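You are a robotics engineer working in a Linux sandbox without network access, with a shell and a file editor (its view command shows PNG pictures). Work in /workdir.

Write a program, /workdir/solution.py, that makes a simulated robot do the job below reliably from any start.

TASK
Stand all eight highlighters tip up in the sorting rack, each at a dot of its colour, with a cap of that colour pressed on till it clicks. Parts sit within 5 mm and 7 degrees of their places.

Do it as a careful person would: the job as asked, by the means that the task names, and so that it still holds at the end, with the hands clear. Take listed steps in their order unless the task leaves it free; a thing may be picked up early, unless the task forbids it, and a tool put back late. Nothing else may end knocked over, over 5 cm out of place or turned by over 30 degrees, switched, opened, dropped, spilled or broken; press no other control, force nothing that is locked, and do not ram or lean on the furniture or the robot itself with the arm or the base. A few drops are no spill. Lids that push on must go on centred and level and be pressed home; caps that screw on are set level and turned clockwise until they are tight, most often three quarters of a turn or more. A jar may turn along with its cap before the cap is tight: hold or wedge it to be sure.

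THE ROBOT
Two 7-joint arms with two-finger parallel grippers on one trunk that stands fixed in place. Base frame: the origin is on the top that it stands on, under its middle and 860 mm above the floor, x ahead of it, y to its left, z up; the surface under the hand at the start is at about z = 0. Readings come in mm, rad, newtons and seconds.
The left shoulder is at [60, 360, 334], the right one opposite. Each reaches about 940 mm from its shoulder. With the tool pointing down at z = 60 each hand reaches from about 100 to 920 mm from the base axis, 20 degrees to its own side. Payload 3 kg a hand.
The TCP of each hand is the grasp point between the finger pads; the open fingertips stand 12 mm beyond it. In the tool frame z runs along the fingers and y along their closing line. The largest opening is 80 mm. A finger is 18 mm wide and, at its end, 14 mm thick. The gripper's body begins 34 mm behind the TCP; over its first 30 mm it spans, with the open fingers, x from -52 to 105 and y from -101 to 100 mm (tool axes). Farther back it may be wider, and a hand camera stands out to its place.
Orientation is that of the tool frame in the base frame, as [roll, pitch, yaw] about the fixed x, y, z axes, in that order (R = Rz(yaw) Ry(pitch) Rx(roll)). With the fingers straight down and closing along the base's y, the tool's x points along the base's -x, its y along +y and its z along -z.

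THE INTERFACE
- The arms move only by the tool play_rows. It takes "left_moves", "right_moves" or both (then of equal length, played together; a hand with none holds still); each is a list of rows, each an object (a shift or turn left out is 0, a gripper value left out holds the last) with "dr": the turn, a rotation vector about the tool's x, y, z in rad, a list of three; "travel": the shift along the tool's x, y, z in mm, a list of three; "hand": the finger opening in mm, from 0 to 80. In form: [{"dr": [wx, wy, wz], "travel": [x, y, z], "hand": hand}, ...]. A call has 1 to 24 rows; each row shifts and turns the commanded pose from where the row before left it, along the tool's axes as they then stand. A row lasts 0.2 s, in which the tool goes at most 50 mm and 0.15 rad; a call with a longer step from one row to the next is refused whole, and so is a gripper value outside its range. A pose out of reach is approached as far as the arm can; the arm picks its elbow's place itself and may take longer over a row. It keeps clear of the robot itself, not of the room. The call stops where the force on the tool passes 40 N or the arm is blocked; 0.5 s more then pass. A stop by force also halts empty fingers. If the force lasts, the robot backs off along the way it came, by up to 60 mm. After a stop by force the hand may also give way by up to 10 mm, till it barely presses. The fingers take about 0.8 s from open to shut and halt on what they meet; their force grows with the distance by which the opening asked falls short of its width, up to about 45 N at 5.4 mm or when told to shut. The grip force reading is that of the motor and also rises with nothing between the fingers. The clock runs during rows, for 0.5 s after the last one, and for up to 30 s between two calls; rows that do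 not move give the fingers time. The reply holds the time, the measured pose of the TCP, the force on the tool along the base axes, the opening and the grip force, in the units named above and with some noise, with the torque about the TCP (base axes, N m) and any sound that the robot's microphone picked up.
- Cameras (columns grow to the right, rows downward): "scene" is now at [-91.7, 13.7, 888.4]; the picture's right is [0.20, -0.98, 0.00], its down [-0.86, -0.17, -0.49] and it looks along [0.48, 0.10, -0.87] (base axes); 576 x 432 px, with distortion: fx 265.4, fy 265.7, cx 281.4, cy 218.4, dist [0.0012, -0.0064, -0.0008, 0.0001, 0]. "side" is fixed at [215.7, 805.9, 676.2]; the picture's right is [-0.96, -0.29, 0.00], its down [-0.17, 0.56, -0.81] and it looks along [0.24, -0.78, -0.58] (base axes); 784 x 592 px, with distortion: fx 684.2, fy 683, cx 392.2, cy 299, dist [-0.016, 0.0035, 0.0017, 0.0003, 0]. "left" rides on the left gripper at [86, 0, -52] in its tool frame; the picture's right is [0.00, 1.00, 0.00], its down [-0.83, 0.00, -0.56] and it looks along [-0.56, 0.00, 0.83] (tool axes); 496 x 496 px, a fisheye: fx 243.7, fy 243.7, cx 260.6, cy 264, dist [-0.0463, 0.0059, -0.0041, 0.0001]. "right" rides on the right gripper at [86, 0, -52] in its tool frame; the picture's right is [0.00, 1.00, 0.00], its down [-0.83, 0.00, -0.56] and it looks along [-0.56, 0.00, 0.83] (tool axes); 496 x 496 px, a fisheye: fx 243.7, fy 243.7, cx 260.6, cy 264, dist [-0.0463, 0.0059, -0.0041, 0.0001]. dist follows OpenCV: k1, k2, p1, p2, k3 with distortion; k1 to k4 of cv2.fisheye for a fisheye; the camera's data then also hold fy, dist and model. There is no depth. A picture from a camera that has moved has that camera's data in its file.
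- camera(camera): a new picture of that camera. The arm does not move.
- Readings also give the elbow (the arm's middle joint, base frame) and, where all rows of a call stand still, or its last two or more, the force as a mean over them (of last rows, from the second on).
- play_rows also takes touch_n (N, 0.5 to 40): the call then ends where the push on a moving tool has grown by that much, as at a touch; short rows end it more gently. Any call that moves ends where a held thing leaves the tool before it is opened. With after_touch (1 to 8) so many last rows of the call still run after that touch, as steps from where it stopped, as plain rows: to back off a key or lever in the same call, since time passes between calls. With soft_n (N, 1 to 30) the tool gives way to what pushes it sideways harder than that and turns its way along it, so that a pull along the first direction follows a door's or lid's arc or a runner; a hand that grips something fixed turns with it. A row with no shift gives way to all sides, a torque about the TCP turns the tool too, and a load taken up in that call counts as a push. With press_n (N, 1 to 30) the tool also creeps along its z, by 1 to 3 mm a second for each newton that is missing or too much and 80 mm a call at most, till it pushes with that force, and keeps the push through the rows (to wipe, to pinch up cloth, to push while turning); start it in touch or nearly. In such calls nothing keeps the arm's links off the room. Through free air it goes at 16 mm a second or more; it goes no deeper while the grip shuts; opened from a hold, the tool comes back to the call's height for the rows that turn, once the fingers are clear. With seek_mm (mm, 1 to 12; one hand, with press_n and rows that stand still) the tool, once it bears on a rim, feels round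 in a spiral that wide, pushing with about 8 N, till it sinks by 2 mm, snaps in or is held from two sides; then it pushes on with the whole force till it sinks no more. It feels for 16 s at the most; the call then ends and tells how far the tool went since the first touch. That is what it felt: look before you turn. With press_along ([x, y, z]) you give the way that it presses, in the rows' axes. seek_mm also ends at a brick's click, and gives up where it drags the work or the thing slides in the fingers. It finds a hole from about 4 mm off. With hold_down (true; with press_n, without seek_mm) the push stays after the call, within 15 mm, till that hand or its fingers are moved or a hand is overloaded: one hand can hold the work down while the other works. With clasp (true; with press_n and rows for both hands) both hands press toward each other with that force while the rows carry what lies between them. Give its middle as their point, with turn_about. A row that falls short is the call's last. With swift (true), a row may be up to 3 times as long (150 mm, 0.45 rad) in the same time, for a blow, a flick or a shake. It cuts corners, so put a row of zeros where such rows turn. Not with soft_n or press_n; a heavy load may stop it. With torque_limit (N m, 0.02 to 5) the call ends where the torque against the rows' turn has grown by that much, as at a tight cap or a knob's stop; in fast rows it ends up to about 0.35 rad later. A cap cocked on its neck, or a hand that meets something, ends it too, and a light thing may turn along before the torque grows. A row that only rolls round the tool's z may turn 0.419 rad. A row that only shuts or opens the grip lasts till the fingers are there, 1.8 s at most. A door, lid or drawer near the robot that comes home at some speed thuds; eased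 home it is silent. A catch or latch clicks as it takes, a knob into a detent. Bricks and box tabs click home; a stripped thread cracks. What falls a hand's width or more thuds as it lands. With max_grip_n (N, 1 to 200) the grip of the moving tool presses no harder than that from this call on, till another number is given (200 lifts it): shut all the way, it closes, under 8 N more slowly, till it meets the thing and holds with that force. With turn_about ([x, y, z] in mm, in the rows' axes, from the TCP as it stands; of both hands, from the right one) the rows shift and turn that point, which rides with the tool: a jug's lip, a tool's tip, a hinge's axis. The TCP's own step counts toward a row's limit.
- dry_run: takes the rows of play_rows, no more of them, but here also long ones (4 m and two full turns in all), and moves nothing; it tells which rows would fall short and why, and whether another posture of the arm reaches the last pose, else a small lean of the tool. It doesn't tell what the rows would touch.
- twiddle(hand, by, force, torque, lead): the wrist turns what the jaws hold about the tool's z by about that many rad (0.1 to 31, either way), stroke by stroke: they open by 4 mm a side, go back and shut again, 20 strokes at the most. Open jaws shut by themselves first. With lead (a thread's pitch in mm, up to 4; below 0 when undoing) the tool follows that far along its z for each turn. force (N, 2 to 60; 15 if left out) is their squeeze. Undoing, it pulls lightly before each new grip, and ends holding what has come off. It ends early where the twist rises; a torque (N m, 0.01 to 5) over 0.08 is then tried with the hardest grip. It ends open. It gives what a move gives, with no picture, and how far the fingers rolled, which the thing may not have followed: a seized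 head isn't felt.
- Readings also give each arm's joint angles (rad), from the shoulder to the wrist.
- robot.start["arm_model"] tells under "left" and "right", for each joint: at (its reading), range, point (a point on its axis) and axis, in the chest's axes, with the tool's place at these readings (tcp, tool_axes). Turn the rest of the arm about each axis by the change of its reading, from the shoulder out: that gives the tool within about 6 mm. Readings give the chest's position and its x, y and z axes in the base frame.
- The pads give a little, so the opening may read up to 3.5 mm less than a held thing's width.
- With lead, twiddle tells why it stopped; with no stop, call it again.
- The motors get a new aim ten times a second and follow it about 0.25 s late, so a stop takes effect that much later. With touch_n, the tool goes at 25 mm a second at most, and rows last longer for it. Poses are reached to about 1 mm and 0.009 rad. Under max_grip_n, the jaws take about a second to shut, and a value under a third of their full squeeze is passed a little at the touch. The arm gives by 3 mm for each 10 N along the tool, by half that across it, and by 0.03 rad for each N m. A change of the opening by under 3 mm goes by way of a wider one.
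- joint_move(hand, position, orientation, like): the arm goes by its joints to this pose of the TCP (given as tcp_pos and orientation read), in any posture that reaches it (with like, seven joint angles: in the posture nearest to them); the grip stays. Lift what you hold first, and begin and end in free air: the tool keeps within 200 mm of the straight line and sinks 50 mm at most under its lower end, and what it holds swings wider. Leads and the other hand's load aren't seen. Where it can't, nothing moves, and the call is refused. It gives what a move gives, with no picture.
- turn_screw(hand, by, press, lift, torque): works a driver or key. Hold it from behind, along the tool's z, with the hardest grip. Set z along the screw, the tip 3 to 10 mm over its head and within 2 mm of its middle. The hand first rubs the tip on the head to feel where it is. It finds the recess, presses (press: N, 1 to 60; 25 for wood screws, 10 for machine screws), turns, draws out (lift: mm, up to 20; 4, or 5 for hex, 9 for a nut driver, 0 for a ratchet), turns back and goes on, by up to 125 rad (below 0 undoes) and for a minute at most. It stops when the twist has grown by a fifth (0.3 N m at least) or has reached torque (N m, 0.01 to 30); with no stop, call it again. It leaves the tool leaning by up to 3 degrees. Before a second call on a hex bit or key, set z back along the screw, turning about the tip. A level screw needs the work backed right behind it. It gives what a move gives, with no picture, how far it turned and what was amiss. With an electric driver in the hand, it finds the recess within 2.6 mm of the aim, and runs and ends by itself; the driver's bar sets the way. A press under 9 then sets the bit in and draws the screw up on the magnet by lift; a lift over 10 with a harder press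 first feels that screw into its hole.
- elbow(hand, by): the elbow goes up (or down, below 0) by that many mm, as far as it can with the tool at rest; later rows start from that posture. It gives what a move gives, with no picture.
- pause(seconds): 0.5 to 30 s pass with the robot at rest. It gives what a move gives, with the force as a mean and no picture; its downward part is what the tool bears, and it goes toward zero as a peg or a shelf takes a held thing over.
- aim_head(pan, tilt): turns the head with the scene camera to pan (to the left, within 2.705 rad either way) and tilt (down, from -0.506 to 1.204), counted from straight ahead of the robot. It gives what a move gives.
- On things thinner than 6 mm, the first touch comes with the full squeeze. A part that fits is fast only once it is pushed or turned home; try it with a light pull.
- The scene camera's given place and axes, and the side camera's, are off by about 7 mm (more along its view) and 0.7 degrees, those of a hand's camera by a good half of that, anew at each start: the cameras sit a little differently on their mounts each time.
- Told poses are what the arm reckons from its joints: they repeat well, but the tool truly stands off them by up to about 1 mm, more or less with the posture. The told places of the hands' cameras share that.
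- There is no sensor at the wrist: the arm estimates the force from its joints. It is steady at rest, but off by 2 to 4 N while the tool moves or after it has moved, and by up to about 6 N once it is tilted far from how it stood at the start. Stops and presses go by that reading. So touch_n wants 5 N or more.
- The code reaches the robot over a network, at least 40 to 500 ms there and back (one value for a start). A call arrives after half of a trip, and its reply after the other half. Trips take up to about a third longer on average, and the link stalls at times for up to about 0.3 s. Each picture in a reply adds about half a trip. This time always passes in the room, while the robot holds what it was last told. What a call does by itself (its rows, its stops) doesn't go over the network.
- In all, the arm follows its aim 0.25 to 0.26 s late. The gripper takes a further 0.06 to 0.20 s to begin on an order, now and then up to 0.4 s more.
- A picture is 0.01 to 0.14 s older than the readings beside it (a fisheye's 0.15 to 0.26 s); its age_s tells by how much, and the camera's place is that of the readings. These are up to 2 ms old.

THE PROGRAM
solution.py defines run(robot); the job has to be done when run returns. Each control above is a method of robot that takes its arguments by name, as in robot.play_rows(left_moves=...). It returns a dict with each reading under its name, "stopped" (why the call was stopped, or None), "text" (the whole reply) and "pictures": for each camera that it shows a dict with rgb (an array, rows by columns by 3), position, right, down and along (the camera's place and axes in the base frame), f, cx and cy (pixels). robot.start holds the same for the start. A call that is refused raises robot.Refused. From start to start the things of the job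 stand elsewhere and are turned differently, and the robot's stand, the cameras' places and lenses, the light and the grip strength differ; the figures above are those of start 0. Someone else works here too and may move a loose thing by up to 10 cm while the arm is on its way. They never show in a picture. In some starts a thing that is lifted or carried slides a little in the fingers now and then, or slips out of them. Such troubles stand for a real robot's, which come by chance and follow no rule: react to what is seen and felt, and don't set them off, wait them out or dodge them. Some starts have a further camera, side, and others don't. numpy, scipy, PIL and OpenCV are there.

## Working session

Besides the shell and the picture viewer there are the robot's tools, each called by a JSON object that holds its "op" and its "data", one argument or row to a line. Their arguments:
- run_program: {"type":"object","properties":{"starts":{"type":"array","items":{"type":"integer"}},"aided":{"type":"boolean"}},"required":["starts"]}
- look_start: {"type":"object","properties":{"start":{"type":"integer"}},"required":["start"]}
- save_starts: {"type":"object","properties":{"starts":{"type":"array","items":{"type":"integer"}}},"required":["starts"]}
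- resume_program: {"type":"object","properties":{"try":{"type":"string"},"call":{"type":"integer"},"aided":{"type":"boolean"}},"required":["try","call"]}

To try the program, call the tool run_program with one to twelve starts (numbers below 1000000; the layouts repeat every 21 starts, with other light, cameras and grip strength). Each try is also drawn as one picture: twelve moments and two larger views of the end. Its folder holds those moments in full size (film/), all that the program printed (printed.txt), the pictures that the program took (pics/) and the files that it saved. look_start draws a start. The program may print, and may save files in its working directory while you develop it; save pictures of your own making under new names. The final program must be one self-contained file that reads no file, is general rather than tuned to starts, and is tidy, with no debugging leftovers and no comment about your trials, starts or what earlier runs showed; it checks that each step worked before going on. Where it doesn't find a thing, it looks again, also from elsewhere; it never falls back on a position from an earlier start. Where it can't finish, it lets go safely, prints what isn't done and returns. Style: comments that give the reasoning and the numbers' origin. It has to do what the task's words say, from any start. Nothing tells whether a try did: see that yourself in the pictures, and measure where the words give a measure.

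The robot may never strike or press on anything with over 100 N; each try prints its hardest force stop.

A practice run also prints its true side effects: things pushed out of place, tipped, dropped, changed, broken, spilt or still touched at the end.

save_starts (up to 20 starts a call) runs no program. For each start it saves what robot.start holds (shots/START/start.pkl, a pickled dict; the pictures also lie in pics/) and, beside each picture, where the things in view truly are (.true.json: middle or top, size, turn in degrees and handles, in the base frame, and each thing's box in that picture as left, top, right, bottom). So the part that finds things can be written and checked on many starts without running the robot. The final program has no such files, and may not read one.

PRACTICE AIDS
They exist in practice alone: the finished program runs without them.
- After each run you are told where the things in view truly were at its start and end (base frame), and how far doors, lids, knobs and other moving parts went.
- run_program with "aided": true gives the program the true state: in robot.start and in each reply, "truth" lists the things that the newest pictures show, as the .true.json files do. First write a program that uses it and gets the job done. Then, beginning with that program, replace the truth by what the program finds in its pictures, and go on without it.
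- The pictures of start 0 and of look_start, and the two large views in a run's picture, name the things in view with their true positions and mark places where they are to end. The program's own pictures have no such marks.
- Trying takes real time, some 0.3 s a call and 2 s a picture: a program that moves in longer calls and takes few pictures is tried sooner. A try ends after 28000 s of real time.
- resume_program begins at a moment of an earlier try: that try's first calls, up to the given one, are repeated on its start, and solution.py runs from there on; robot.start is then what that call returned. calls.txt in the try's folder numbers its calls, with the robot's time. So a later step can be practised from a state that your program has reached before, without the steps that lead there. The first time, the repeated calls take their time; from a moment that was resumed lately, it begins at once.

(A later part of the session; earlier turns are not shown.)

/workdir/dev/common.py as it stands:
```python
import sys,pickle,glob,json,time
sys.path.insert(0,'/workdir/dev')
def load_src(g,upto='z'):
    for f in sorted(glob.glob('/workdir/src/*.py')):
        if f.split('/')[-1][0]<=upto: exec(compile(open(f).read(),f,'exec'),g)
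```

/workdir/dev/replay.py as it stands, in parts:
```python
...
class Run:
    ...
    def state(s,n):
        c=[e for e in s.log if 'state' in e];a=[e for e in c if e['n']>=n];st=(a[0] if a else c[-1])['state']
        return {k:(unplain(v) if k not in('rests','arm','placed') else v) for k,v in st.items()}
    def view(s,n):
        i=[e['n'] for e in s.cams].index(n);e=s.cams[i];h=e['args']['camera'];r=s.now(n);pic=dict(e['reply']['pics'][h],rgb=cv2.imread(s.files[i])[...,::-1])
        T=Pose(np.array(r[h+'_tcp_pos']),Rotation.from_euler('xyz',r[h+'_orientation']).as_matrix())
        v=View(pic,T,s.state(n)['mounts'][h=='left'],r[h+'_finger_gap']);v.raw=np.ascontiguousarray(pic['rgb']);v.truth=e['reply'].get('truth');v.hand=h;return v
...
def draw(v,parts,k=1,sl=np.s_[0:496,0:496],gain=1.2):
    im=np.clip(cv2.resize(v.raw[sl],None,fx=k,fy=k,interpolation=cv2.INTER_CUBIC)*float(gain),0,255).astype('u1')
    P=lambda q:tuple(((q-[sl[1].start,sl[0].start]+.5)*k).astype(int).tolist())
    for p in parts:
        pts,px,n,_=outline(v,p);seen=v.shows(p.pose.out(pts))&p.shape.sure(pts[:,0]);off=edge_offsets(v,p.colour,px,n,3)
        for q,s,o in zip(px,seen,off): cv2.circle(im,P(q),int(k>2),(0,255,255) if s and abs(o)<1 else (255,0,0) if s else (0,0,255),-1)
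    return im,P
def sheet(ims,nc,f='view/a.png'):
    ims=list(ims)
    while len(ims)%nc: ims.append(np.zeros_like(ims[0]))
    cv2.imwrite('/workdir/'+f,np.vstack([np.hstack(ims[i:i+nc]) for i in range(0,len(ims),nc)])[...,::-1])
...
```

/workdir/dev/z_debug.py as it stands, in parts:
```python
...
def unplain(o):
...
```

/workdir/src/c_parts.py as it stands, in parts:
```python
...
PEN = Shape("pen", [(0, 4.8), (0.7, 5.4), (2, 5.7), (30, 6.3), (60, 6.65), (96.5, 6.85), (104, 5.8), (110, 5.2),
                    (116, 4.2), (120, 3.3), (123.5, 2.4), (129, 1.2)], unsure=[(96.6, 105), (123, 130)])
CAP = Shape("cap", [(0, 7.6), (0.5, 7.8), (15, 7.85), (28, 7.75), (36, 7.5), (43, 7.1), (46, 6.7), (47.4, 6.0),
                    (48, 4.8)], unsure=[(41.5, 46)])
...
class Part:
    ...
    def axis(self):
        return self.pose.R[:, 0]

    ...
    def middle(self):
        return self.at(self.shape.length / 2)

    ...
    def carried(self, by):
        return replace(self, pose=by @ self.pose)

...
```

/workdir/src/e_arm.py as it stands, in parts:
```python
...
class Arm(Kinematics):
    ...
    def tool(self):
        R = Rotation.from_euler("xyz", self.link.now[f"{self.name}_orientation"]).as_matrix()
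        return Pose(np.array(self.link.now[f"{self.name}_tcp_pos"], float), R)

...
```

{"op": "run_program", "data": {
  "starts": [27,32,43,73],
  "aided": true
}}

```text
start 27: the program ran to its end; ended at 795 s after 474 calls; force stops 0; side effects: none; picture: runs/017_start27/film.png
truly, at the start (base frame, mm): highlighter middle [424.0, 106.0, 7.0], turned 176.0 degrees; highlighter middle [233.0, 166.0, 7.0], turned 3.0 degrees; highlighter middle [307.0, 66.0, 7.0], turned -179.0 degrees; highlighter middle [341.0, 283.0, 7.0], turned 177.0 degrees; highlighter middle [497.0, 304.0, 7.0], turned 91.0 degrees; highlighter middle [170.0, 253.0, 7.0], turned -6.0 degrees; highlighter middle [254.0, 17.0, 7.0], turned -89.0 degrees; highlighter middle [419.0, 220.0, 7.0], turned -180.0 degrees; highlighter cap middle [379.0, 189.0, 8.0], turned 179.0 degrees; highlighter cap middle [142.0, -9.0, 8.0], turned 6.0 degrees; highlighter cap middle [271.0, 325.0, 8.0], turned -86.0 degrees; highlighter cap middle [298.0, 195.0, 8.0], turned 1.0 degrees; highlighter cap middle [388.0, 282.0, 8.0], turned -176.0 degrees; highlighter cap middle [438.0, 337.0, 8.0], turned 177.0 degrees; highlighter cap middle [211.0, 287.0, 8.0], turned 4.0 degrees; highlighter cap middle [380.0, 350.0, 8.0], turned -177.0 degrees
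truly, at the end (base frame, mm): highlighter middle [431.0, -219.0, 72.0], turned -91.0 degrees; highlighter middle [430.0, -186.0, 72.0], turned -7.0 degrees; highlighter middle [431.0, -151.0, 72.0], turned -90.0 degrees; highlighter middle [430.0, -117.0, 72.0], turned -10.0 degrees; highlighter middle [431.0, -83.0, 72.0], turned -90.0 degrees; highlighter middle [430.0, -50.0, 72.0], turned 3.0 degrees; highlighter middle [431.0, -15.0, 72.0], turned 39.0 degrees; highlighter middle [430.0, 19.0, 72.0], turned -6.0 degrees; highlighter cap middle [429.0, -219.0, 128.0], turned -90.0 degrees; highlighter cap middle [429.0, -83.0, 128.0], turned -96.0 degrees; highlighter cap middle [429.0, -151.0, 128.0], turned -92.0 degrees; highlighter cap middle [428.0, -118.0, 128.0], turned -72.0 degrees; highlighter cap middle [428.0, -187.0, 128.0], turned -46.0 degrees; highlighter cap middle [428.0, -49.0, 128.0], turned -92.0 degrees; highlighter cap middle [431.0, -17.0, 128.0], turned -4.0 degrees; highlighter cap middle [428.0, 19.0, 128.0], turned -91.0 degrees
[10 10s] rack found
[25 36s] cal True right [89.1, -1.2, -51.9] [-0.1, 0.2, 0.4] rack [430.1, -99.7] 89.9
[43 66s] cal True left [87.3, 3.6, -51.5] [-0.6, 0.4, -0.2] rack [430.3, -99.7] 89.9
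[43 66s] search None ['green', 'purple', 'red', 'yellow']
[49 76s] surveyed 16 parts
[49 76s] purple pen r [423, 106] h85 l0.17 g24
[71 115s] purple cap r [377, 190] h26 l0.17 g34
[92 152s] yellow pen r [234, 166] h85 l0.17 g24
[112 184s] yellow cap r [386, 282] h42 l0.0 g34 B
[122 199s] lay down yellow cap
[129 210s] yellow cap r [239, 165] h26 l0.17 g34
[148 246s] red pen r [307, 66] h85 l0.17 g24
[168 279s] red cap r [270, 324] h24 l0.3 g34 B
[179 297s] lay down red cap
[187 309s] red cap r [234, 165] h26 l0.17 g34
[208 345s] green pen r [343, 284] h85 l0.17 g24
[229 381s] green cap r [302, 195] h26 l0.17 g34
[250 416s] yellow pen l [498, 303] h85 l0.3 g24
[270 454s] yellow cap l [144, -8] h24 l-0.3 g47 k0.5 B
   held d[-4.3, 1.2, 0.4] a5.5 sh0.90 gap19.6 err[0.3, 2.6, -1.3]
[281 470s] lay down yellow cap
[288 481s] yellow cap r [323, 211] h26 l0.17 g34
[310 523s] green pen r [170, 253] h103 l0.3 g24
[321 539s] lay down green pen
[328 550s] green pen r [321, 211] h85 l0.3 g24
   foot [-0.3, 1.6, 41.7] F [-0.6, 0.7, 2.1]  stopped in row 11 (right hand): the force on the tool change
[348 582s] green cap l [437, 336] h26 l0.3 g34
[369 622s] purple pen r [254, 16] h85 l0.08 g24
[390 656s] purple cap r [212, 287] h24 l0.3 g47 k0.5
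   held d[-2.0, 2.9, -10.9] a13.5 sh0.81 gap19.5 err[4.5, 3.3, -6.6]
[401 671s] lay down purple cap
[408 682s] purple cap r [308, 216] h26 l0.17 g34
[428 713s] red pen l [419, 220] h85 l0.17 g24
  REFUSED 440 joint_move it found no way there; nothing moved
[450 750s] red cap l [378, 350] h26 l0.3 g34
[473 791s] inspect [0, 1, 2, 3, 4, 5, 6, 7] [2, 2, 2, 2, 2, 2, 2, 2]
All eight highlighters stand capped in the rack.

start 32: the program ran to its end; ended at 858 s after 475 calls; force stops 0; side effects: none; picture: runs/017_start32/film.png
truly, at the start (base frame, mm): highlighter middle [402.0, 25.0, 7.0], turned -134.0 degrees; highlighter middle [184.0, -28.0, 7.0], turned 45.0 degrees; highlighter middle [304.0, -106.0, 7.0], turned -141.0 degrees; highlighter middle [199.0, 69.0, 7.0], turned -135.0 degrees; highlighter middle [276.0, 207.0, 7.0], turned 142.0 degrees; highlighter middle [108.0, -83.0, 7.0], turned 46.0 degrees; highlighter middle [344.0, -196.0, 7.0], turned -45.0 degrees; highlighter middle [297.0, 113.0, 7.0], turned -129.0 degrees; highlighter cap middle [309.0, 44.0, 8.0], turned -131.0 degrees; highlighter cap middle [233.0, -219.0, 8.0], turned 48.0 degrees; highlighter cap middle [119.0, 78.0, 8.0], turned -48.0 degrees; highlighter cap middle [236.0, -22.0, 8.0], turned 48.0 degrees; highlighter cap middle [223.0, 108.0, 8.0], turned -125.0 degrees; highlighter cap middle [209.0, 180.0, 8.0], turned -131.0 degrees; highlighter cap middle [125.0, -32.0, 8.0], turned 48.0 degrees; highlighter cap middle [171.0, 163.0, 8.0], turned -126.0 degrees
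truly, at the end (base frame, mm): highlighter middle [600.0, -204.0, 72.0], turned -40.0 degrees; highlighter middle [577.0, -181.0, 72.0], turned 80.0 degrees; highlighter middle [552.0, -157.0, 72.0], turned -83.0 degrees; highlighter middle [528.0, -133.0, 72.0], turned 87.0 degrees; highlighter middle [503.0, -108.0, 72.0], turned -24.0 degrees; highlighter middle [480.0, -84.0, 72.0], turned -2.0 degrees; highlighter middle [455.0, -60.0, 72.0], turned 0.0 degrees; highlighter middle [432.0, -37.0, 72.0], turned 40.0 degrees; highlighter cap middle [598.0, -205.0, 128.0], turned -48.0 degrees; highlighter cap middle [574.0, -181.0, 128.0], turned -88.0 degrees; highlighter cap middle [430.0, -38.0, 128.0], turned -47.0 degrees; highlighter cap middle [526.0, -133.0, 128.0], turned -87.0 degrees; highlighter cap middle [501.0, -110.0, 128.0], turned -47.0 degrees; highlighter cap middle [478.0, -86.0, 128.0], turned -47.0 degrees; highlighter cap middle [453.0, -60.0, 128.0], turned -95.0 degrees; highlighter cap middle [551.0, -158.0, 128.0], turned -46.0 degrees
n r [210, 61] h85 l0.17 g24
   held d[-2.0, 0.9, -1.8] a0.6 sh0.49 gap11.4 err[16.7, -0.1, -0.2]
   foot [0.3, -1.1, 58.1] F [-0.2, 2.8, 2.8]  stopped in row 3 (right hand): the force on the tool changed
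   foot [-7.0, 8.2, 26.5] F [-0.9, 3.5, 3.7]  stopped in row 6 (right hand): it sank and bears again, or i
   foot [-7.1, 8.3, 26.2] F [-1.0, 3.1, 7.3]  
Hole 4: the pen did not go into its hole
[197 337s] recover
   held d[-2.6, -1.1, 25.8] a17.1 sh0.51 gap11.4 err[17.6, -0.4, 1.5]
   foot [1.1, -0.5, 59.0] F [-0.4, 4.7, 1.1]  stopped in row 3 (right hand): the force on the tool changed
   foot [1.3, 0.1, 51.1] F [-1.6, 6.0, 1.4]  stopped in row 6 (right hand): it sank and bears again, or i
Hole 4: the pen did not go into its hole
[204 348s] recover
Hole 4: the green pen cannot be brought to the hole as it sits in the fingers
[205 350s] recover
[205 350s] lay down green pen
[217 370s] inspect [3] [0]
[217 370s] search [523.3, -127.0, 190.0] []
[217 370s] green pen l [199, -41] h85 l0.17 g24
   foot [0.7, -1.0, 41.4] F [0.3, -0.9, -3.4]  stopped in row 12 (left hand): the force on the tool changed
[239 427s] green cap l [238, -20] h26 l0.17 g34
[258 464s] yellow pen r [275, 208] h85 l0.08 g24
[279 500s] yellow cap r [222, 105] h26 l0.08 g34
[299 534s] green pen l [107, -83] h85 l0.17 g24
[322 573s] green cap r [206, 178] h26 l0.08 g34
[344 613s] purple pen l [344, -197] h85 l0.08 g24
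   foot [1.5, -0.1, 40.7] F [0.8, 0.3, -2.5]  stopped in row 12 (left hand): the force on the tool changed
[366 656s] purple cap l [127, -31] h26 l0.17 g34
  REFUSED 378 joint_move it found no way there; nothing moved
   held d[-0.2, -0.1, 0.1] a0.3 sh0.51 gap18.8 err[-1.3, 1.9, -0.5]
[388 693s] red pen r [296, 113] h85 l0.08 g24
Hole 8: the red pen cannot be brought to the hole as it sits in the fingers
[399 711s] recover
Hole 8: the red pen cannot be brought to the hole as it sits in the fingers
[400 713s] recover
Hole 8: the red pen cannot be brought to the hole as it sits in the fingers
[400 713s] recover
[400 713s] lay down red pen
[407 723s] search [278.9, 125.2, 190.0] []
[407 723s] red pen r [233, 20] h85 l0.3 g24
   foot [-0.1, -0.3, 40.7] F [0.9, 3.7, 0.0]  stopped in row 12 (right hand): the force on the tool change
[429 781s] red cap r [118, 76] h24 l0.3 g34 B
[440 797s] lay down red cap
[447 808s] red cap r [233, 19] h26 l0.17 g34
[473 852s] inspect [0, 1, 2, 3, 4, 5, 6, 7] [1, 1, 2, 2, 2, 2, 2, 2]
Not done: hole 1 (purple) has no cap, hole 2 (yellow) has no cap.

start 43: the program ran to its end; ended at 1904 s after 1147 calls; force stops 0; side effects: none; picture: runs/017_start43/film.png
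truly, at the start (base frame, mm): highlighter middle [488.0, 78.0, 7.0], turned -173.0 degrees; highlighter middle [306.0, 214.0, 7.0], turned 1.0 degrees; highlighter middle [274.0, 97.0, 7.0], turned 177.0 degrees; highlighter middle [389.0, 280.0, 7.0], turned -180.0 degrees; highlighter middle [554.0, 275.0, 7.0], turned 87.0 degrees; highlighter middle [215.0, 266.0, 7.0], turned -11.0 degrees; highlighter middle [336.0, 46.0, 7.0], turned -98.0 degrees; highlighter middle [484.0, 211.0, 7.0], turned 180.0 degrees; highlighter cap middle [428.0, 151.0, 8.0], turned -170.0 degrees; highlighter cap middle [207.0, 42.0, 8.0], turned 4.0 degrees; highlighter cap middle [256.0, 358.0, 8.0], turned -90.0 degrees; highlighter cap middle [350.0, 190.0, 8.0], turned 3.0 degrees; highlighter cap middle [443.0, 261.0, 8.0], turned -180.0 degrees; highlighter cap middle [490.0, 325.0, 8.0], turned 172.0 degrees; highlighter cap middle [333.0, 320.0, 8.0], turned -5.0 degrees; highlighter cap middle [445.0, 341.0, 8.0], turned -177.0 degrees
truly, at the end (base frame, mm): highlighter middle [442.0, 264.0, 7.0], turned -91.0 degrees; highlighter middle [481.0, -83.0, 72.0], turned 11.0 degrees; highlighter middle [274.0, 97.0, 7.0], turned 177.0 degrees; highlighter middle [480.0, -118.0, 72.0], turned -9.0 degrees; highlighter middle [481.0, -186.0, 72.0], turned -91.0 degrees; highlighter middle [354.0, 190.0, 22.0], turned -92.0 degrees; highlighter middle [480.0, -220.0, 72.0], turned -12.0 degrees; highlighter middle [480.0, -150.0, 72.0], turned -10.0 degrees; highlighter cap middle [478.0, -220.0, 128.0], turned -91.0 degrees; highlighter cap middle [479.0, -84.0, 128.0], turned -72.0 degrees; highlighter cap middle [256.0, 358.0, 8.0], turned -90.0 degrees; highlighter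 cap middle [348.0, 186.0, 7.0], turned -1.0 degrees; highlighter cap middle [478.0, -185.0, 128.0], turned -92.0 degrees; highlighter cap middle [478.0, -117.0, 128.0], turned -91.0 degrees; highlighter cap middle [333.0, 320.0, 8.0], turned -5.0 degrees; highlighter cap middle [477.0, -150.0, 128.0], turned -91.0 degrees
185s] search [331.8, 201.0, 113.8] ['green']
[725 1220s] green pen r [353, 198] h85 l0.08 g24
Hole 6: the green pen does not lie as it was seen before
[730 1233s] recover
[731 1236s] search [331.8, 200.8, 114.4] ['green']
[757 1273s] green pen r [353, 198] h85 l0.08 g24
Hole 6: the green pen does not lie as it was seen before
[762 1286s] recover
[763 1289s] search [332.0, 200.4, 114.5] ['green']
[789 1326s] green pen r [353, 198] h85 l0.08 g24
Hole 6: the green pen does not lie as it was seen before
[794 1340s] recover
[795 1342s] search [331.3, 200.7, 113.9] ['green']
[821 1377s] green pen r [352, 198] h85 l0.08 g24
Hole 6: the green pen does not lie as it was seen before
[826 1391s] recover
[827 1393s] search [331.4, 200.9, 114.2] ['green']
[853 1432s] green pen r [352, 198] h85 l0.08 g24
Hole 6: the green pen does not lie as it was seen before
[858 1445s] recover
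[859 1448s] search [331.9, 201.0, 113.9] ['green']
[885 1484s] green pen r [352, 198] h85 l0.08 g24
Hole 6: the green pen does not lie as it was seen before
[890 1495s] recover
[891 1498s] search [331.9, 200.7, 114.1] ['green']
[917 1534s] green pen r [352, 198] h85 l0.08 g24
Hole 6: the green pen does not lie as it was seen before
[922 1547s] recover
[923 1549s] search [331.5, 200.7, 114.2] ['green']
[949 1585s] green pen r [353, 198] h85 l0.08 g24
Hole 6: the green pen does not lie as it was seen before
[954 1598s] recover
[955 1600s] search [332.1, 200.9, 113.8] ['green']
[981 1635s] green pen r [353, 198] h85 l0.08 g24
Hole 6: the green pen does not lie as it was seen before
[986 1648s] recover
[987 1650s] search [331.9, 200.8, 114.2] ['green']
[1013 1684s] green pen r [353, 198] h85 l0.08 g24
Hole 6: the green pen does not lie as it was seen before
[1018 1696s] recover
[1019 1698s] search [331.9, 200.6, 114.4] ['green']
[1045 1734s] green pen r [353, 198] h85 l0.08 g24
Hole 6: the green pen does not lie as it was seen before
[1050 1746s] recover
[1051 1749s] search [331.4, 200.5, 114.1] ['green']
[1077 1784s] green pen r [353, 198] h85 l0.08 g24
Hole 6: the green pen does not lie as it was seen before
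[1082 1797s] recover
[1083 1800s] search [332.1, 200.7, 114.5] ['green']
[1109 1836s] green pen r [353, 198] h85 l0.08 g24
Hole 6: the green pen does not lie as it was seen before
[1114 1850s] recover
[1115 1853s] search [332.0, 200.8, 114.1] ['green']
[1141 1888s] green pen r [353, 198] h85 l0.08 g24
Hole 6: the green pen does not lie as it was seen before
[1146 1902s] recover
stopped early

start 73: the program ran to its end; ended at 829 s after 474 calls; force stops 0; side effects: none; picture: runs/017_start73/film.png
truly, at the start (base frame, mm): highlighter middle [417.0, 98.0, 7.0], turned -176.0 degrees; highlighter middle [256.0, 206.0, 7.0], turned -1.0 degrees; highlighter middle [259.0, 104.0, 7.0], turned 176.0 degrees; highlighter middle [334.0, 284.0, 7.0], turned -170.0 degrees; highlighter middle [490.0, 290.0, 7.0], turned 90.0 degrees; highlighter middle [177.0, 246.0, 7.0], turned -4.0 degrees; highlighter middle [270.0, 42.0, 7.0], turned -90.0 degrees; highlighter middle [419.0, 213.0, 7.0], turned 173.0 degrees; highlighter cap middle [363.0, 175.0, 8.0], turned -173.0 degrees; highlighter cap middle [151.0, 38.0, 8.0], turned 2.0 degrees; highlighter cap middle [247.0, 365.0, 8.0], turned -91.0 degrees; highlighter cap middle [311.0, 188.0, 8.0], turned 13.0 degrees; highlighter cap middle [380.0, 270.0, 8.0], turned -177.0 degrees; highlighter cap middle [443.0, 337.0, 8.0], turned 179.0 degrees; highlighter cap middle [231.0, 313.0, 8.0], turned 3.0 degrees; highlighter cap middle [395.0, 347.0, 8.0], turned 176.0 degrees
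truly, at the end (base frame, mm): highlighter middle [430.0, -220.0, 72.0], turned -102.0 degrees; highlighter middle [430.0, -186.0, 72.0], turned -4.0 degrees; highlighter middle [430.0, -151.0, 72.0], turned -90.0 degrees; highlighter middle [430.0, -50.0, 72.0], turned -15.0 degrees; highlighter middle [430.0, -83.0, 72.0], turned -89.0 degrees; highlighter middle [430.0, -117.0, 72.0], turned -4.0 degrees; highlighter middle [431.0, -15.0, 72.0], turned 29.0 degrees; highlighter middle [430.0, 19.0, 72.0], turned -9.0 degrees; highlighter cap middle [428.0, -220.0, 128.0], turned -92.0 degrees; highlighter cap middle [428.0, -84.0, 128.0], turned -71.0 degrees; highlighter cap middle [428.0, 18.0, 128.0], turned -66.0 degrees; highlighter cap middle [428.0, -50.0, 128.0], turned -90.0 degrees; highlighter cap middle [428.0, -186.0, 128.0], turned -92.0 degrees; highlighter cap middle [428.0, -117.0, 128.0], turned -94.0 degrees; highlighter cap middle [429.0, -16.0, 128.0], turned -50.0 degrees; highlighter cap middle [428.0, -151.0, 128.0], turned -90.0 degrees
[8 12s] rack found
[23 37s] cal True right [82.4, -0.3, -47.8] [-0.2, 0.5, 0.3] rack [430.0, -100.0] 89.8
[41 67s] cal True left [92.0, -2.9, -59.4] [-0.0, 0.0, 0.2] rack [430.0, -100.2] 90.0
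[41 67s] search None ['green', 'purple', 'red', 'yellow']
[53 84s] surveyed 16 parts
[53 84s] purple pen r [417, 98] h85 l0.17 g24
[76 122s] purple cap r [361, 175] h26 l0.17 g34
[97 159s] yellow pen r [257, 206] h85 l0.17 g24
[117 191s] yellow cap r [378, 270] h26 l0.17 g34
[138 229s] red pen r [259, 104] h85 l0.08 g24
[158 262s] red cap l [393, 347] h26 l0.17 g34
[180 305s] green pen r [178, 247] h85 l0.3 g24
[201 343s] green cap l [442, 338] h26 l0.3 g34
[223 384s] yellow pen l [490, 290] h85 l0.3 g24
[242 420s] yellow cap r [154, 38] h12 l0.3 g34 B
[254 442s] lay down yellow cap
[261 453s] yellow cap r [257, 206] h26 l0.17 g34
[282 488s] green pen r [334, 284] h85 l0.17 g24
[303 525s] green cap r [313, 189] h26 l0.17 g34
[323 558s] purple pen r [271, 41] h85 l0.17 g24
[343 591s] purple cap r [233, 313] h24 l0.3 g47 k0.5
   held d[-13.3, 2.1, 0.5] a5.3 sh0.74 gap18.5 err[-6.3, 2.7, -3.5]
[354 607s] lay down purple cap
[361 618s] purple cap r [321, 213] h26 l0.17 g34
[381 648s] red pen l [419, 213] h85 l0.3 g24
  REFUSED 392 joint_move it found no way there; nothing moved
[402 685s] red cap r [247, 364] h24 l0.42 g34 B
[415 706s] lay down red cap
[422 724s] red cap l [317, 220] h18 l0.17 g34
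  REFUSED 427 joint_move it found no way there; nothing moved
  REFUSED 430 joint_move it found no way there; nothing moved
Hole 8: no free way was found for the left arm
[430 743s] recover
[430 743s] search [398.1, 453.1, 332.0] []
[430 743s] red cap r [317, 220] h24 l0.0 g34
[443 766s] lay down red cap
[450 779s] red cap l [317, 216] h26 l0.3 g34
   held d[0.3, -0.3, 3.0] a7.1 sh0.81 gap14.6 err[-0.2, 2.0, 1.1]
[473 826s] inspect [0, 1, 2, 3, 4, 5, 6, 7] [2, 2, 2, 2, 2, 2, 2, 2]
All eight highlighters stand capped in the rack.
```

```bash
cd /workdir; head -40 runs/017_start32/printed.txt | cut -c1-170; echo; head -75 runs/017_start43/printed.txt | cut -c1-170
```

```text
[7 10s] rack found
[22 36s] cal True right [88.2, -0.4, -52.2] [-0.3, 0.1, -0.2] rack [515.5, -119.8] 135.4
[39 62s] cal True left [84.8, 0.6, -43.9] [-0.2, 0.0, -0.3] rack [516.2, -119.7] 134.9
[39 62s] search None ['green', 'purple', 'red', 'yellow']
[48 76s] surveyed 16 parts
[48 76s] purple pen r [401, 25] h85 l0.17 g19
[71 113s] purple cap r [307, 43] h26 l0.08 g34
   held d[-1.7, 1.5, 1.2] a3.2 sh0.79 gap18.8 err[-1.1, 2.6, -1.5]
[91 149s] yellow pen l [185, -29] h85 l0.17 g24
[114 186s] yellow cap l [236, -217] h26 l0.17 g34
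Hole 2: the picture shows a bare pen in the hole
[133 222s] recover
[136 228s] inspect [1] [2]
[136 228s] search [653.0, -39.8, 188.4] []
[136 228s] red pen l [305, -106] h85 l0.08 g24
[156 262s] red cap r [169, 162] h26 l0.08 g29
[178 302s] green pen r [210, 61] h85 l0.17 g24
   held d[-2.0, 0.9, -1.8] a0.6 sh0.49 gap11.4 err[16.7, -0.1, -0.2]
   foot [0.3, -1.1, 58.1] F [-0.2, 2.8, 2.8]  stopped in row 3 (right hand): the force on the tool changed
   foot [-7.0, 8.2, 26.5] F [-0.9, 3.5, 3.7]  stopped in row 6 (right hand): it sank and bears again, or i
   foot [-7.1, 8.3, 26.2] F [-1.0, 3.1, 7.3]  
Hole 4: the pen did not go into its hole
[197 337s] recover
   held d[-2.6, -1.1, 25.8] a17.1 sh0.51 gap11.4 err[17.6, -0.4, 1.5]
   foot [1.1, -0.5, 59.0] F [-0.4, 4.7, 1.1]  stopped in row 3 (right hand): the force on the tool changed
   foot [1.3, 0.1, 51.1] F [-1.6, 6.0, 1.4]  stopped in row 6 (right hand): it sank and bears again, or i
Hole 4: the pen did not go into its hole
[204 348s] recover
Hole 4: the green pen cannot be brought to the hole as it sits in the fingers
[205 350s] recover
[205 350s] lay down green pen
[217 370s] inspect [3] [0]
[217 370s] search [523.3, -127.0, 190.0] []
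[217 370s] green pen l [199, -41] h85 l0.17 g24
   foot [0.7, -1.0, 41.4] F [0.3, -0.9, -3.4]  stopped in row 12 (left hand): the force on the tool changed
[239 427s] green cap l [238, -20] h26 l0.17 g34
[258 464s] yellow pen r [275, 208] h85 l0.08 g24
[279 500s] yellow cap r [222, 105] h26 l0.08 g34
[299 534s] green pen l [107, -83] h85 l0.17 g24
[322 573s] green cap r [206, 178] h26 l0.08 g34

[10 12s] rack found
[25 39s] cal True right [88.5, 2.7, -55.1] [0.1, 0.2, 0.2] rack [480.0, -99.5] 89.9
[42 68s] cal True left [88.9, 4.8, -52.9] [-0.3, 0.5, -0.1] rack [480.1, -100.3] 90.0
[42 68s] search None ['green', 'purple', 'red', 'yellow']
[51 80s] surveyed 16 parts
[51 80s] purple pen r [335, 46] h85 l0.17 g24
[72 118s] purple cap l [427, 151] h26 l0.08 g34
[94 161s] yellow pen l [554, 275] h85 l0.17 g24
[114 199s] yellow cap l [440, 260] h26 l0.17 g34
[134 241s] red pen l [484, 211] h85 l0.17 g24
[154 278s] red cap l [443, 341] h26 l0.08 g34
[175 319s] green pen l [389, 280] h85 l0.3 g24
   foot [0.7, -0.0, 43.6] F [-0.8, -0.2, 4.3]  stopped in row 10 (left hand): the force on the tool changed
[195 360s] green cap l [489, 325] h26 l0.17 g34
[214 399s] yellow pen r [307, 214] h85 l0.17 g24
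[235 438s] yellow cap r [209, 43] h26 l0.17 g34
[256 475s] purple pen r [488, 77] h20 l0.0 g24
[266 490s] lay down purple pen
[273 502s] green pen r [214, 267] h103 l0.3 g24
[282 516s] lay down green pen
[291 530s] green pen r [374, 217] h85 l0.17 g24
Hole 6: the fingers did not get down to the green pen
[296 538s] recover
[297 541s] search [352.8, 216.6, 28.5] ['green']
[322 574s] green pen l [374, 217] h85 l0.08 g24
  REFUSED 325 joint_move it found no way there; nothing moved
  REFUSED 328 joint_move it found no way there; nothing moved
Hole 6: no free way was found for the left arm
[328 586s] recover
[330 590s] search [357.6, 357.0, 96.0] ['green']
[355 627s] green pen l [374, 216] h42 l-0.3 g24
[365 642s] lay down green pen
[373 654s] green pen r [353, 189] h85 l0.3 g24
Hole 6: the green pen does not lie as it was seen before
[378 665s] recover
[379 667s] search [329.4, 188.5, 115.0] ['green']
[405 704s] green pen r [353, 198] h85 l0.08 g24
Hole 6: the green pen does not lie as it was seen before
[410 717s] recover
[411 720s] search [332.4, 201.1, 113.7] ['green']
[437 758s] green pen r [352, 198] h85 l0.08 g24
Hole 6: the green pen does not lie as it was seen before
[442 772s] recover
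[443 774s] search [332.0, 201.2, 113.5] ['green']
[469 811s] green pen r [352, 198] h85 l0.08 g24
Hole 6: the green pen does not lie as it was seen before
[474 825s] recover
[475 827s] search [331.6, 200.6, 114.2] ['green']
[501 862s] green pen r [353, 198] h85 l0.08 g24
Hole 6: the green pen does not lie as it was seen before
[506 875s] recover
[507 878s] search [331.4, 200.4, 114.2] ['green']
[533 915s] green pen r [352, 198] h85 l0.08 g24
Hole 6: the green pen does not lie as it was seen before
[538 927s] recover
[539 930s] search [331.8, 201.3, 114.0] ['green']
[565 968s] green pen r [353, 198] h85 l0.08 g24
Hole 6: the green pen does not lie as it was seen before
[570 980s] recover
[571 982s] search [331.7, 201.3, 114.0] ['green']
[597 1018s] green pen r [352, 198] h85 l0.08 g24
Hole 6: the green pen does not lie as it was seen before
[602 1031s] recover
[603 1034s] search [331.4, 199.8, 114.2] ['green']
[629 1070s] green pen r [352, 198] h85 l0.08 g24
Hole 6: the green pen does not lie as it was seen before
[634 1082s] recover
[635 1085s] search [331.2, 201.5, 113.9] ['green']
[661 1119s] green pen r [352, 198] h85 l0.08 g24
Hole 6: the green pen does not lie as it was seen before
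[666 1132s] recover
[667 1135s] search [331.7, 200.9, 113.7] ['green']
[693 1170s] green pen r [353, 198] h85 l0.08 g24
Hole 6: the green pen does not lie as it was seen before
[698 1183s] recover
```

```bash
cd /workdir && python - <<'E'
import sys;sys.path.insert(0,'dev')
from replay import *
R=Run('017_start32');ims=[]
print([e['n'] for e in R.cams])
for n in (182,188,191,200):
    n=min((e['n'] for e in R.cams),key=lambda m:abs(m-n))
    v=R.view(n);st=R.state(n+.5)
    sl=np.s_[100:430,110:410]
    im,P=draw(v,([st['held'].carried(v.tool)] if st['held'] else [])+[p for p in st['parts'] if p.colour=='green'],2,sl,1.3);cv2.putText(im,str(n),(3,18),0,.6,(255,255,0),1);ims.append(im)
    print(n,[(t['name'][12:],t['centre'],t['yaw'],t['tilt']) for t in v.truth if np.linalg.norm(np.array(t['centre'][:2])-v.tool.p[:2])<110])
sheet(ims,2)
E
```

```text
[4, 7, 10, 13, 16, 19, 22, 27, 30, 33, 36, 39, 42, 45, 48, 55, 61, 65, 71, 76, 82, 85, 91, 98, 104, 108, 114, 118, 124, 127, 133, 136, 140, 146, 150, 156, 162, 168, 172, 178, 183, 189, 193, 201, 214, 217, 221, 227, 231, 239, 243, 249, 252, 258, 263, 269, 273, 279, 284, 290, 293, 299, 306, 312, 316, 322, 328, 334, 338, 344, 349, 355, 359, 366, 371, 377, 382, 388, 393, 399, 407, 411, 417, 421, 429, 434, 440, 447, 451, 457, 461, 467, 470, 473]
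183 [('', [199.0, 69.0, 7.0], -135.0, 90), ('', [297.0, 113.0, 7.0], -129.0, 90), ('cap', [236.0, -22.0, 8.0], 48.0, 90), ('cap', [223.0, 108.0, 8.0], -125.0, 90)]
189 [('', [198.0, 69.0, 137.0], -135.0, 90), ('', [297.0, 113.0, 7.0], -129.0, 90), ('cap', [236.0, -22.0, 8.0], 48.0, 90), ('cap', [223.0, 108.0, 8.0], -125.0, 90)]
189 [('', [198.0, 69.0, 137.0], -135.0, 90), ('', [297.0, 113.0, 7.0], -129.0, 90), ('cap', [236.0, -22.0, 8.0], 48.0, 90), ('cap', [223.0, 108.0, 8.0], -125.0, 90)]
201 [('', [495.0, 27.0, 115.0], -111.0, 165)]
```

View /workdir/view/a.png

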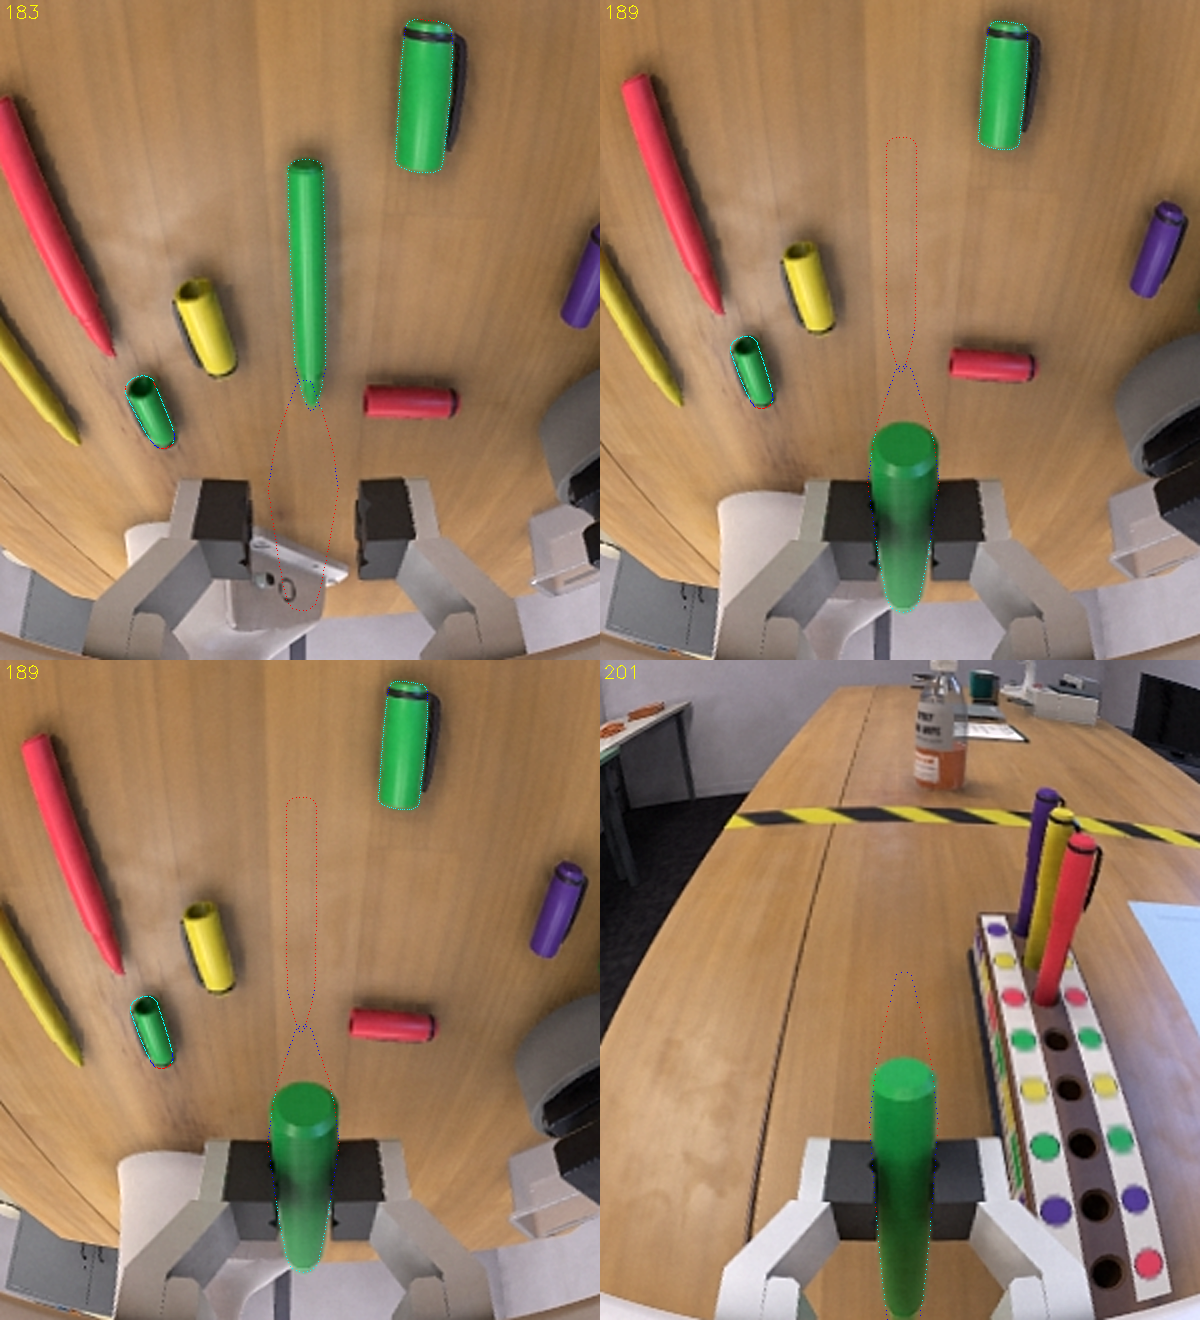

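```bash
cd /workdir && python - <<'E'
import sys;sys.path.insert(0,'dev')
from replay import *
def hist(R,col,shape):
    last=None
    for e in R.log:
        if 'state' in e:
            ps=[unplain(p) for p in e['state']['parts']]
            s=[(np.round(p.middle[:2]).astype(int).tolist(),int(np.degrees(np.arctan2(*p.axis[1::-1]))),round(p.grain,2)) for p in ps if p.colour==col and p.shape is shape]
            if s!=last and e['n']<420: print(e['n'],e['name'],s)
            last=s
R=Run('017_start32');hist(R,'green',PEN)
R2=Run('017_start43');hist(R2,'green',CAP);hist(R2,'green',PEN)
ims=[]
for RR,n in ((R,45),(R,48),(R2,272),(R2,291),(R2,294),(R2,377)):
    n=min((e['n'] for e in RR.cams),key=lambda m:abs(m-n))
    v=RR.view(n);st=RR.state(n+.5)
    im,P=draw(v,[p for p in st['parts'] if p.colour=='green'],1.5,np.s_[40:400,70:430],1.3);cv2.putText(im,str(n),(3,18),0,.6,(255,255,0),1);ims.append(im)
sheet(ims,2)
E
```

```text
45 @note []
48 @note [([198, 70], 135, 1.13), ([108, -84], -43, 1.52)]
48 @fill [([198, 70], 135, 1.13), ([110, -82], -44, 1.5)]
104 @measure_held [([108, -82], -43, 0.85), ([199, 71], 135, 0.91)]
124 @measure_held [([108, -82], -43, 0.85), ([199, 71], 135, 0.91), ([210, 62], -46, 1.56)]
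146 @measure_held [([108, -82], -43, 0.85), ([199, 71], 135, 0.91), ([210, 61], -46, 1.13)]
168 @measure_held [([199, 71], 135, 0.91), ([210, 61], -46, 1.13), ([113, -88], -43, 1.37)]
189 @measure_held [([108, -85], -43, 0.99), ([198, 69], 135, 0.76)]
214 @note [([108, -85], -43, 0.99), ([198, 69], 135, 0.76), ([184, -28], 135, 1.6)]
214 @inspect [([108, -84], -43, 0.82), ([199, -41], -44, 0.78), ([187, -29], 135, 0.77)]
227 @measure_held [([108, -83], -43, 0.9), ([189, -29], 135, 0.78)]
249 @measure_held [([107, -83], -43, 0.97)]
312 @measure_held []
48 @note []
51 @note [([352, 190], -89, 1.04), ([489, 325], 78, 1.3)]
51 @fill [([352, 190], -89, 1.04), ([488, 325], 79, 1.1)]
62 @measure_held [([488, 325], 79, 1.1)]
83 @measure_held [([488, 325], 79, 1.1), ([352, 189], -90, 0.72)]
104 @measure_held [([352, 189], -90, 0.72), ([488, 325], 78, 0.73)]
125 @measure_held [([352, 189], -90, 0.72), ([489, 325], 78, 0.63)]
144 @measure_held [([489, 325], 78, 0.59), ([352, 189], -91, 0.99)]
165 @measure_held [([352, 189], -91, 0.99), ([489, 325], 79, 0.79)]
185 @measure_held [([352, 189], -91, 0.99), ([489, 325], 79, 0.75)]
205 @measure_held [([352, 189], -91, 0.99)]
225 @measure_held [([352, 190], -90, 0.75)]
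273 @pick [([352, 191], -90, 0.69)]
282 @measure_held []
48 @note []
51 @note [([215, 266], -100, 1.22), ([389, 281], 90, 1.1)]
104 @measure_held [([215, 266], -100, 1.22), ([389, 280], 89, 1.03)]
125 @measure_held [([389, 280], 89, 0.72), ([214, 265], -100, 1.19)]
144 @measure_held [([214, 265], -100, 1.19), ([389, 280], 89, 0.75)]
185 @measure_held [([215, 265], -100, 1.04)]
225 @measure_held [([214, 267], -100, 0.99)]
282 @measure_held []
291 @note [([375, 216], 180, 1.6)]
291 @pick [([374, 217], -179, 0.71)]
300 @note [([374, 217], -179, 0.74)]
355 @pick [([374, 216], -179, 0.99)]
365 @measure_held []
373 @note [([352, 190], 180, 1.6)]
373 @pick [([353, 189], -179, 0.76)]
382 @note []
388 @note [([352, 190], 179, 1.04)]
405 @pick [([353, 198], 172, 1.04)]
414 @note []
```

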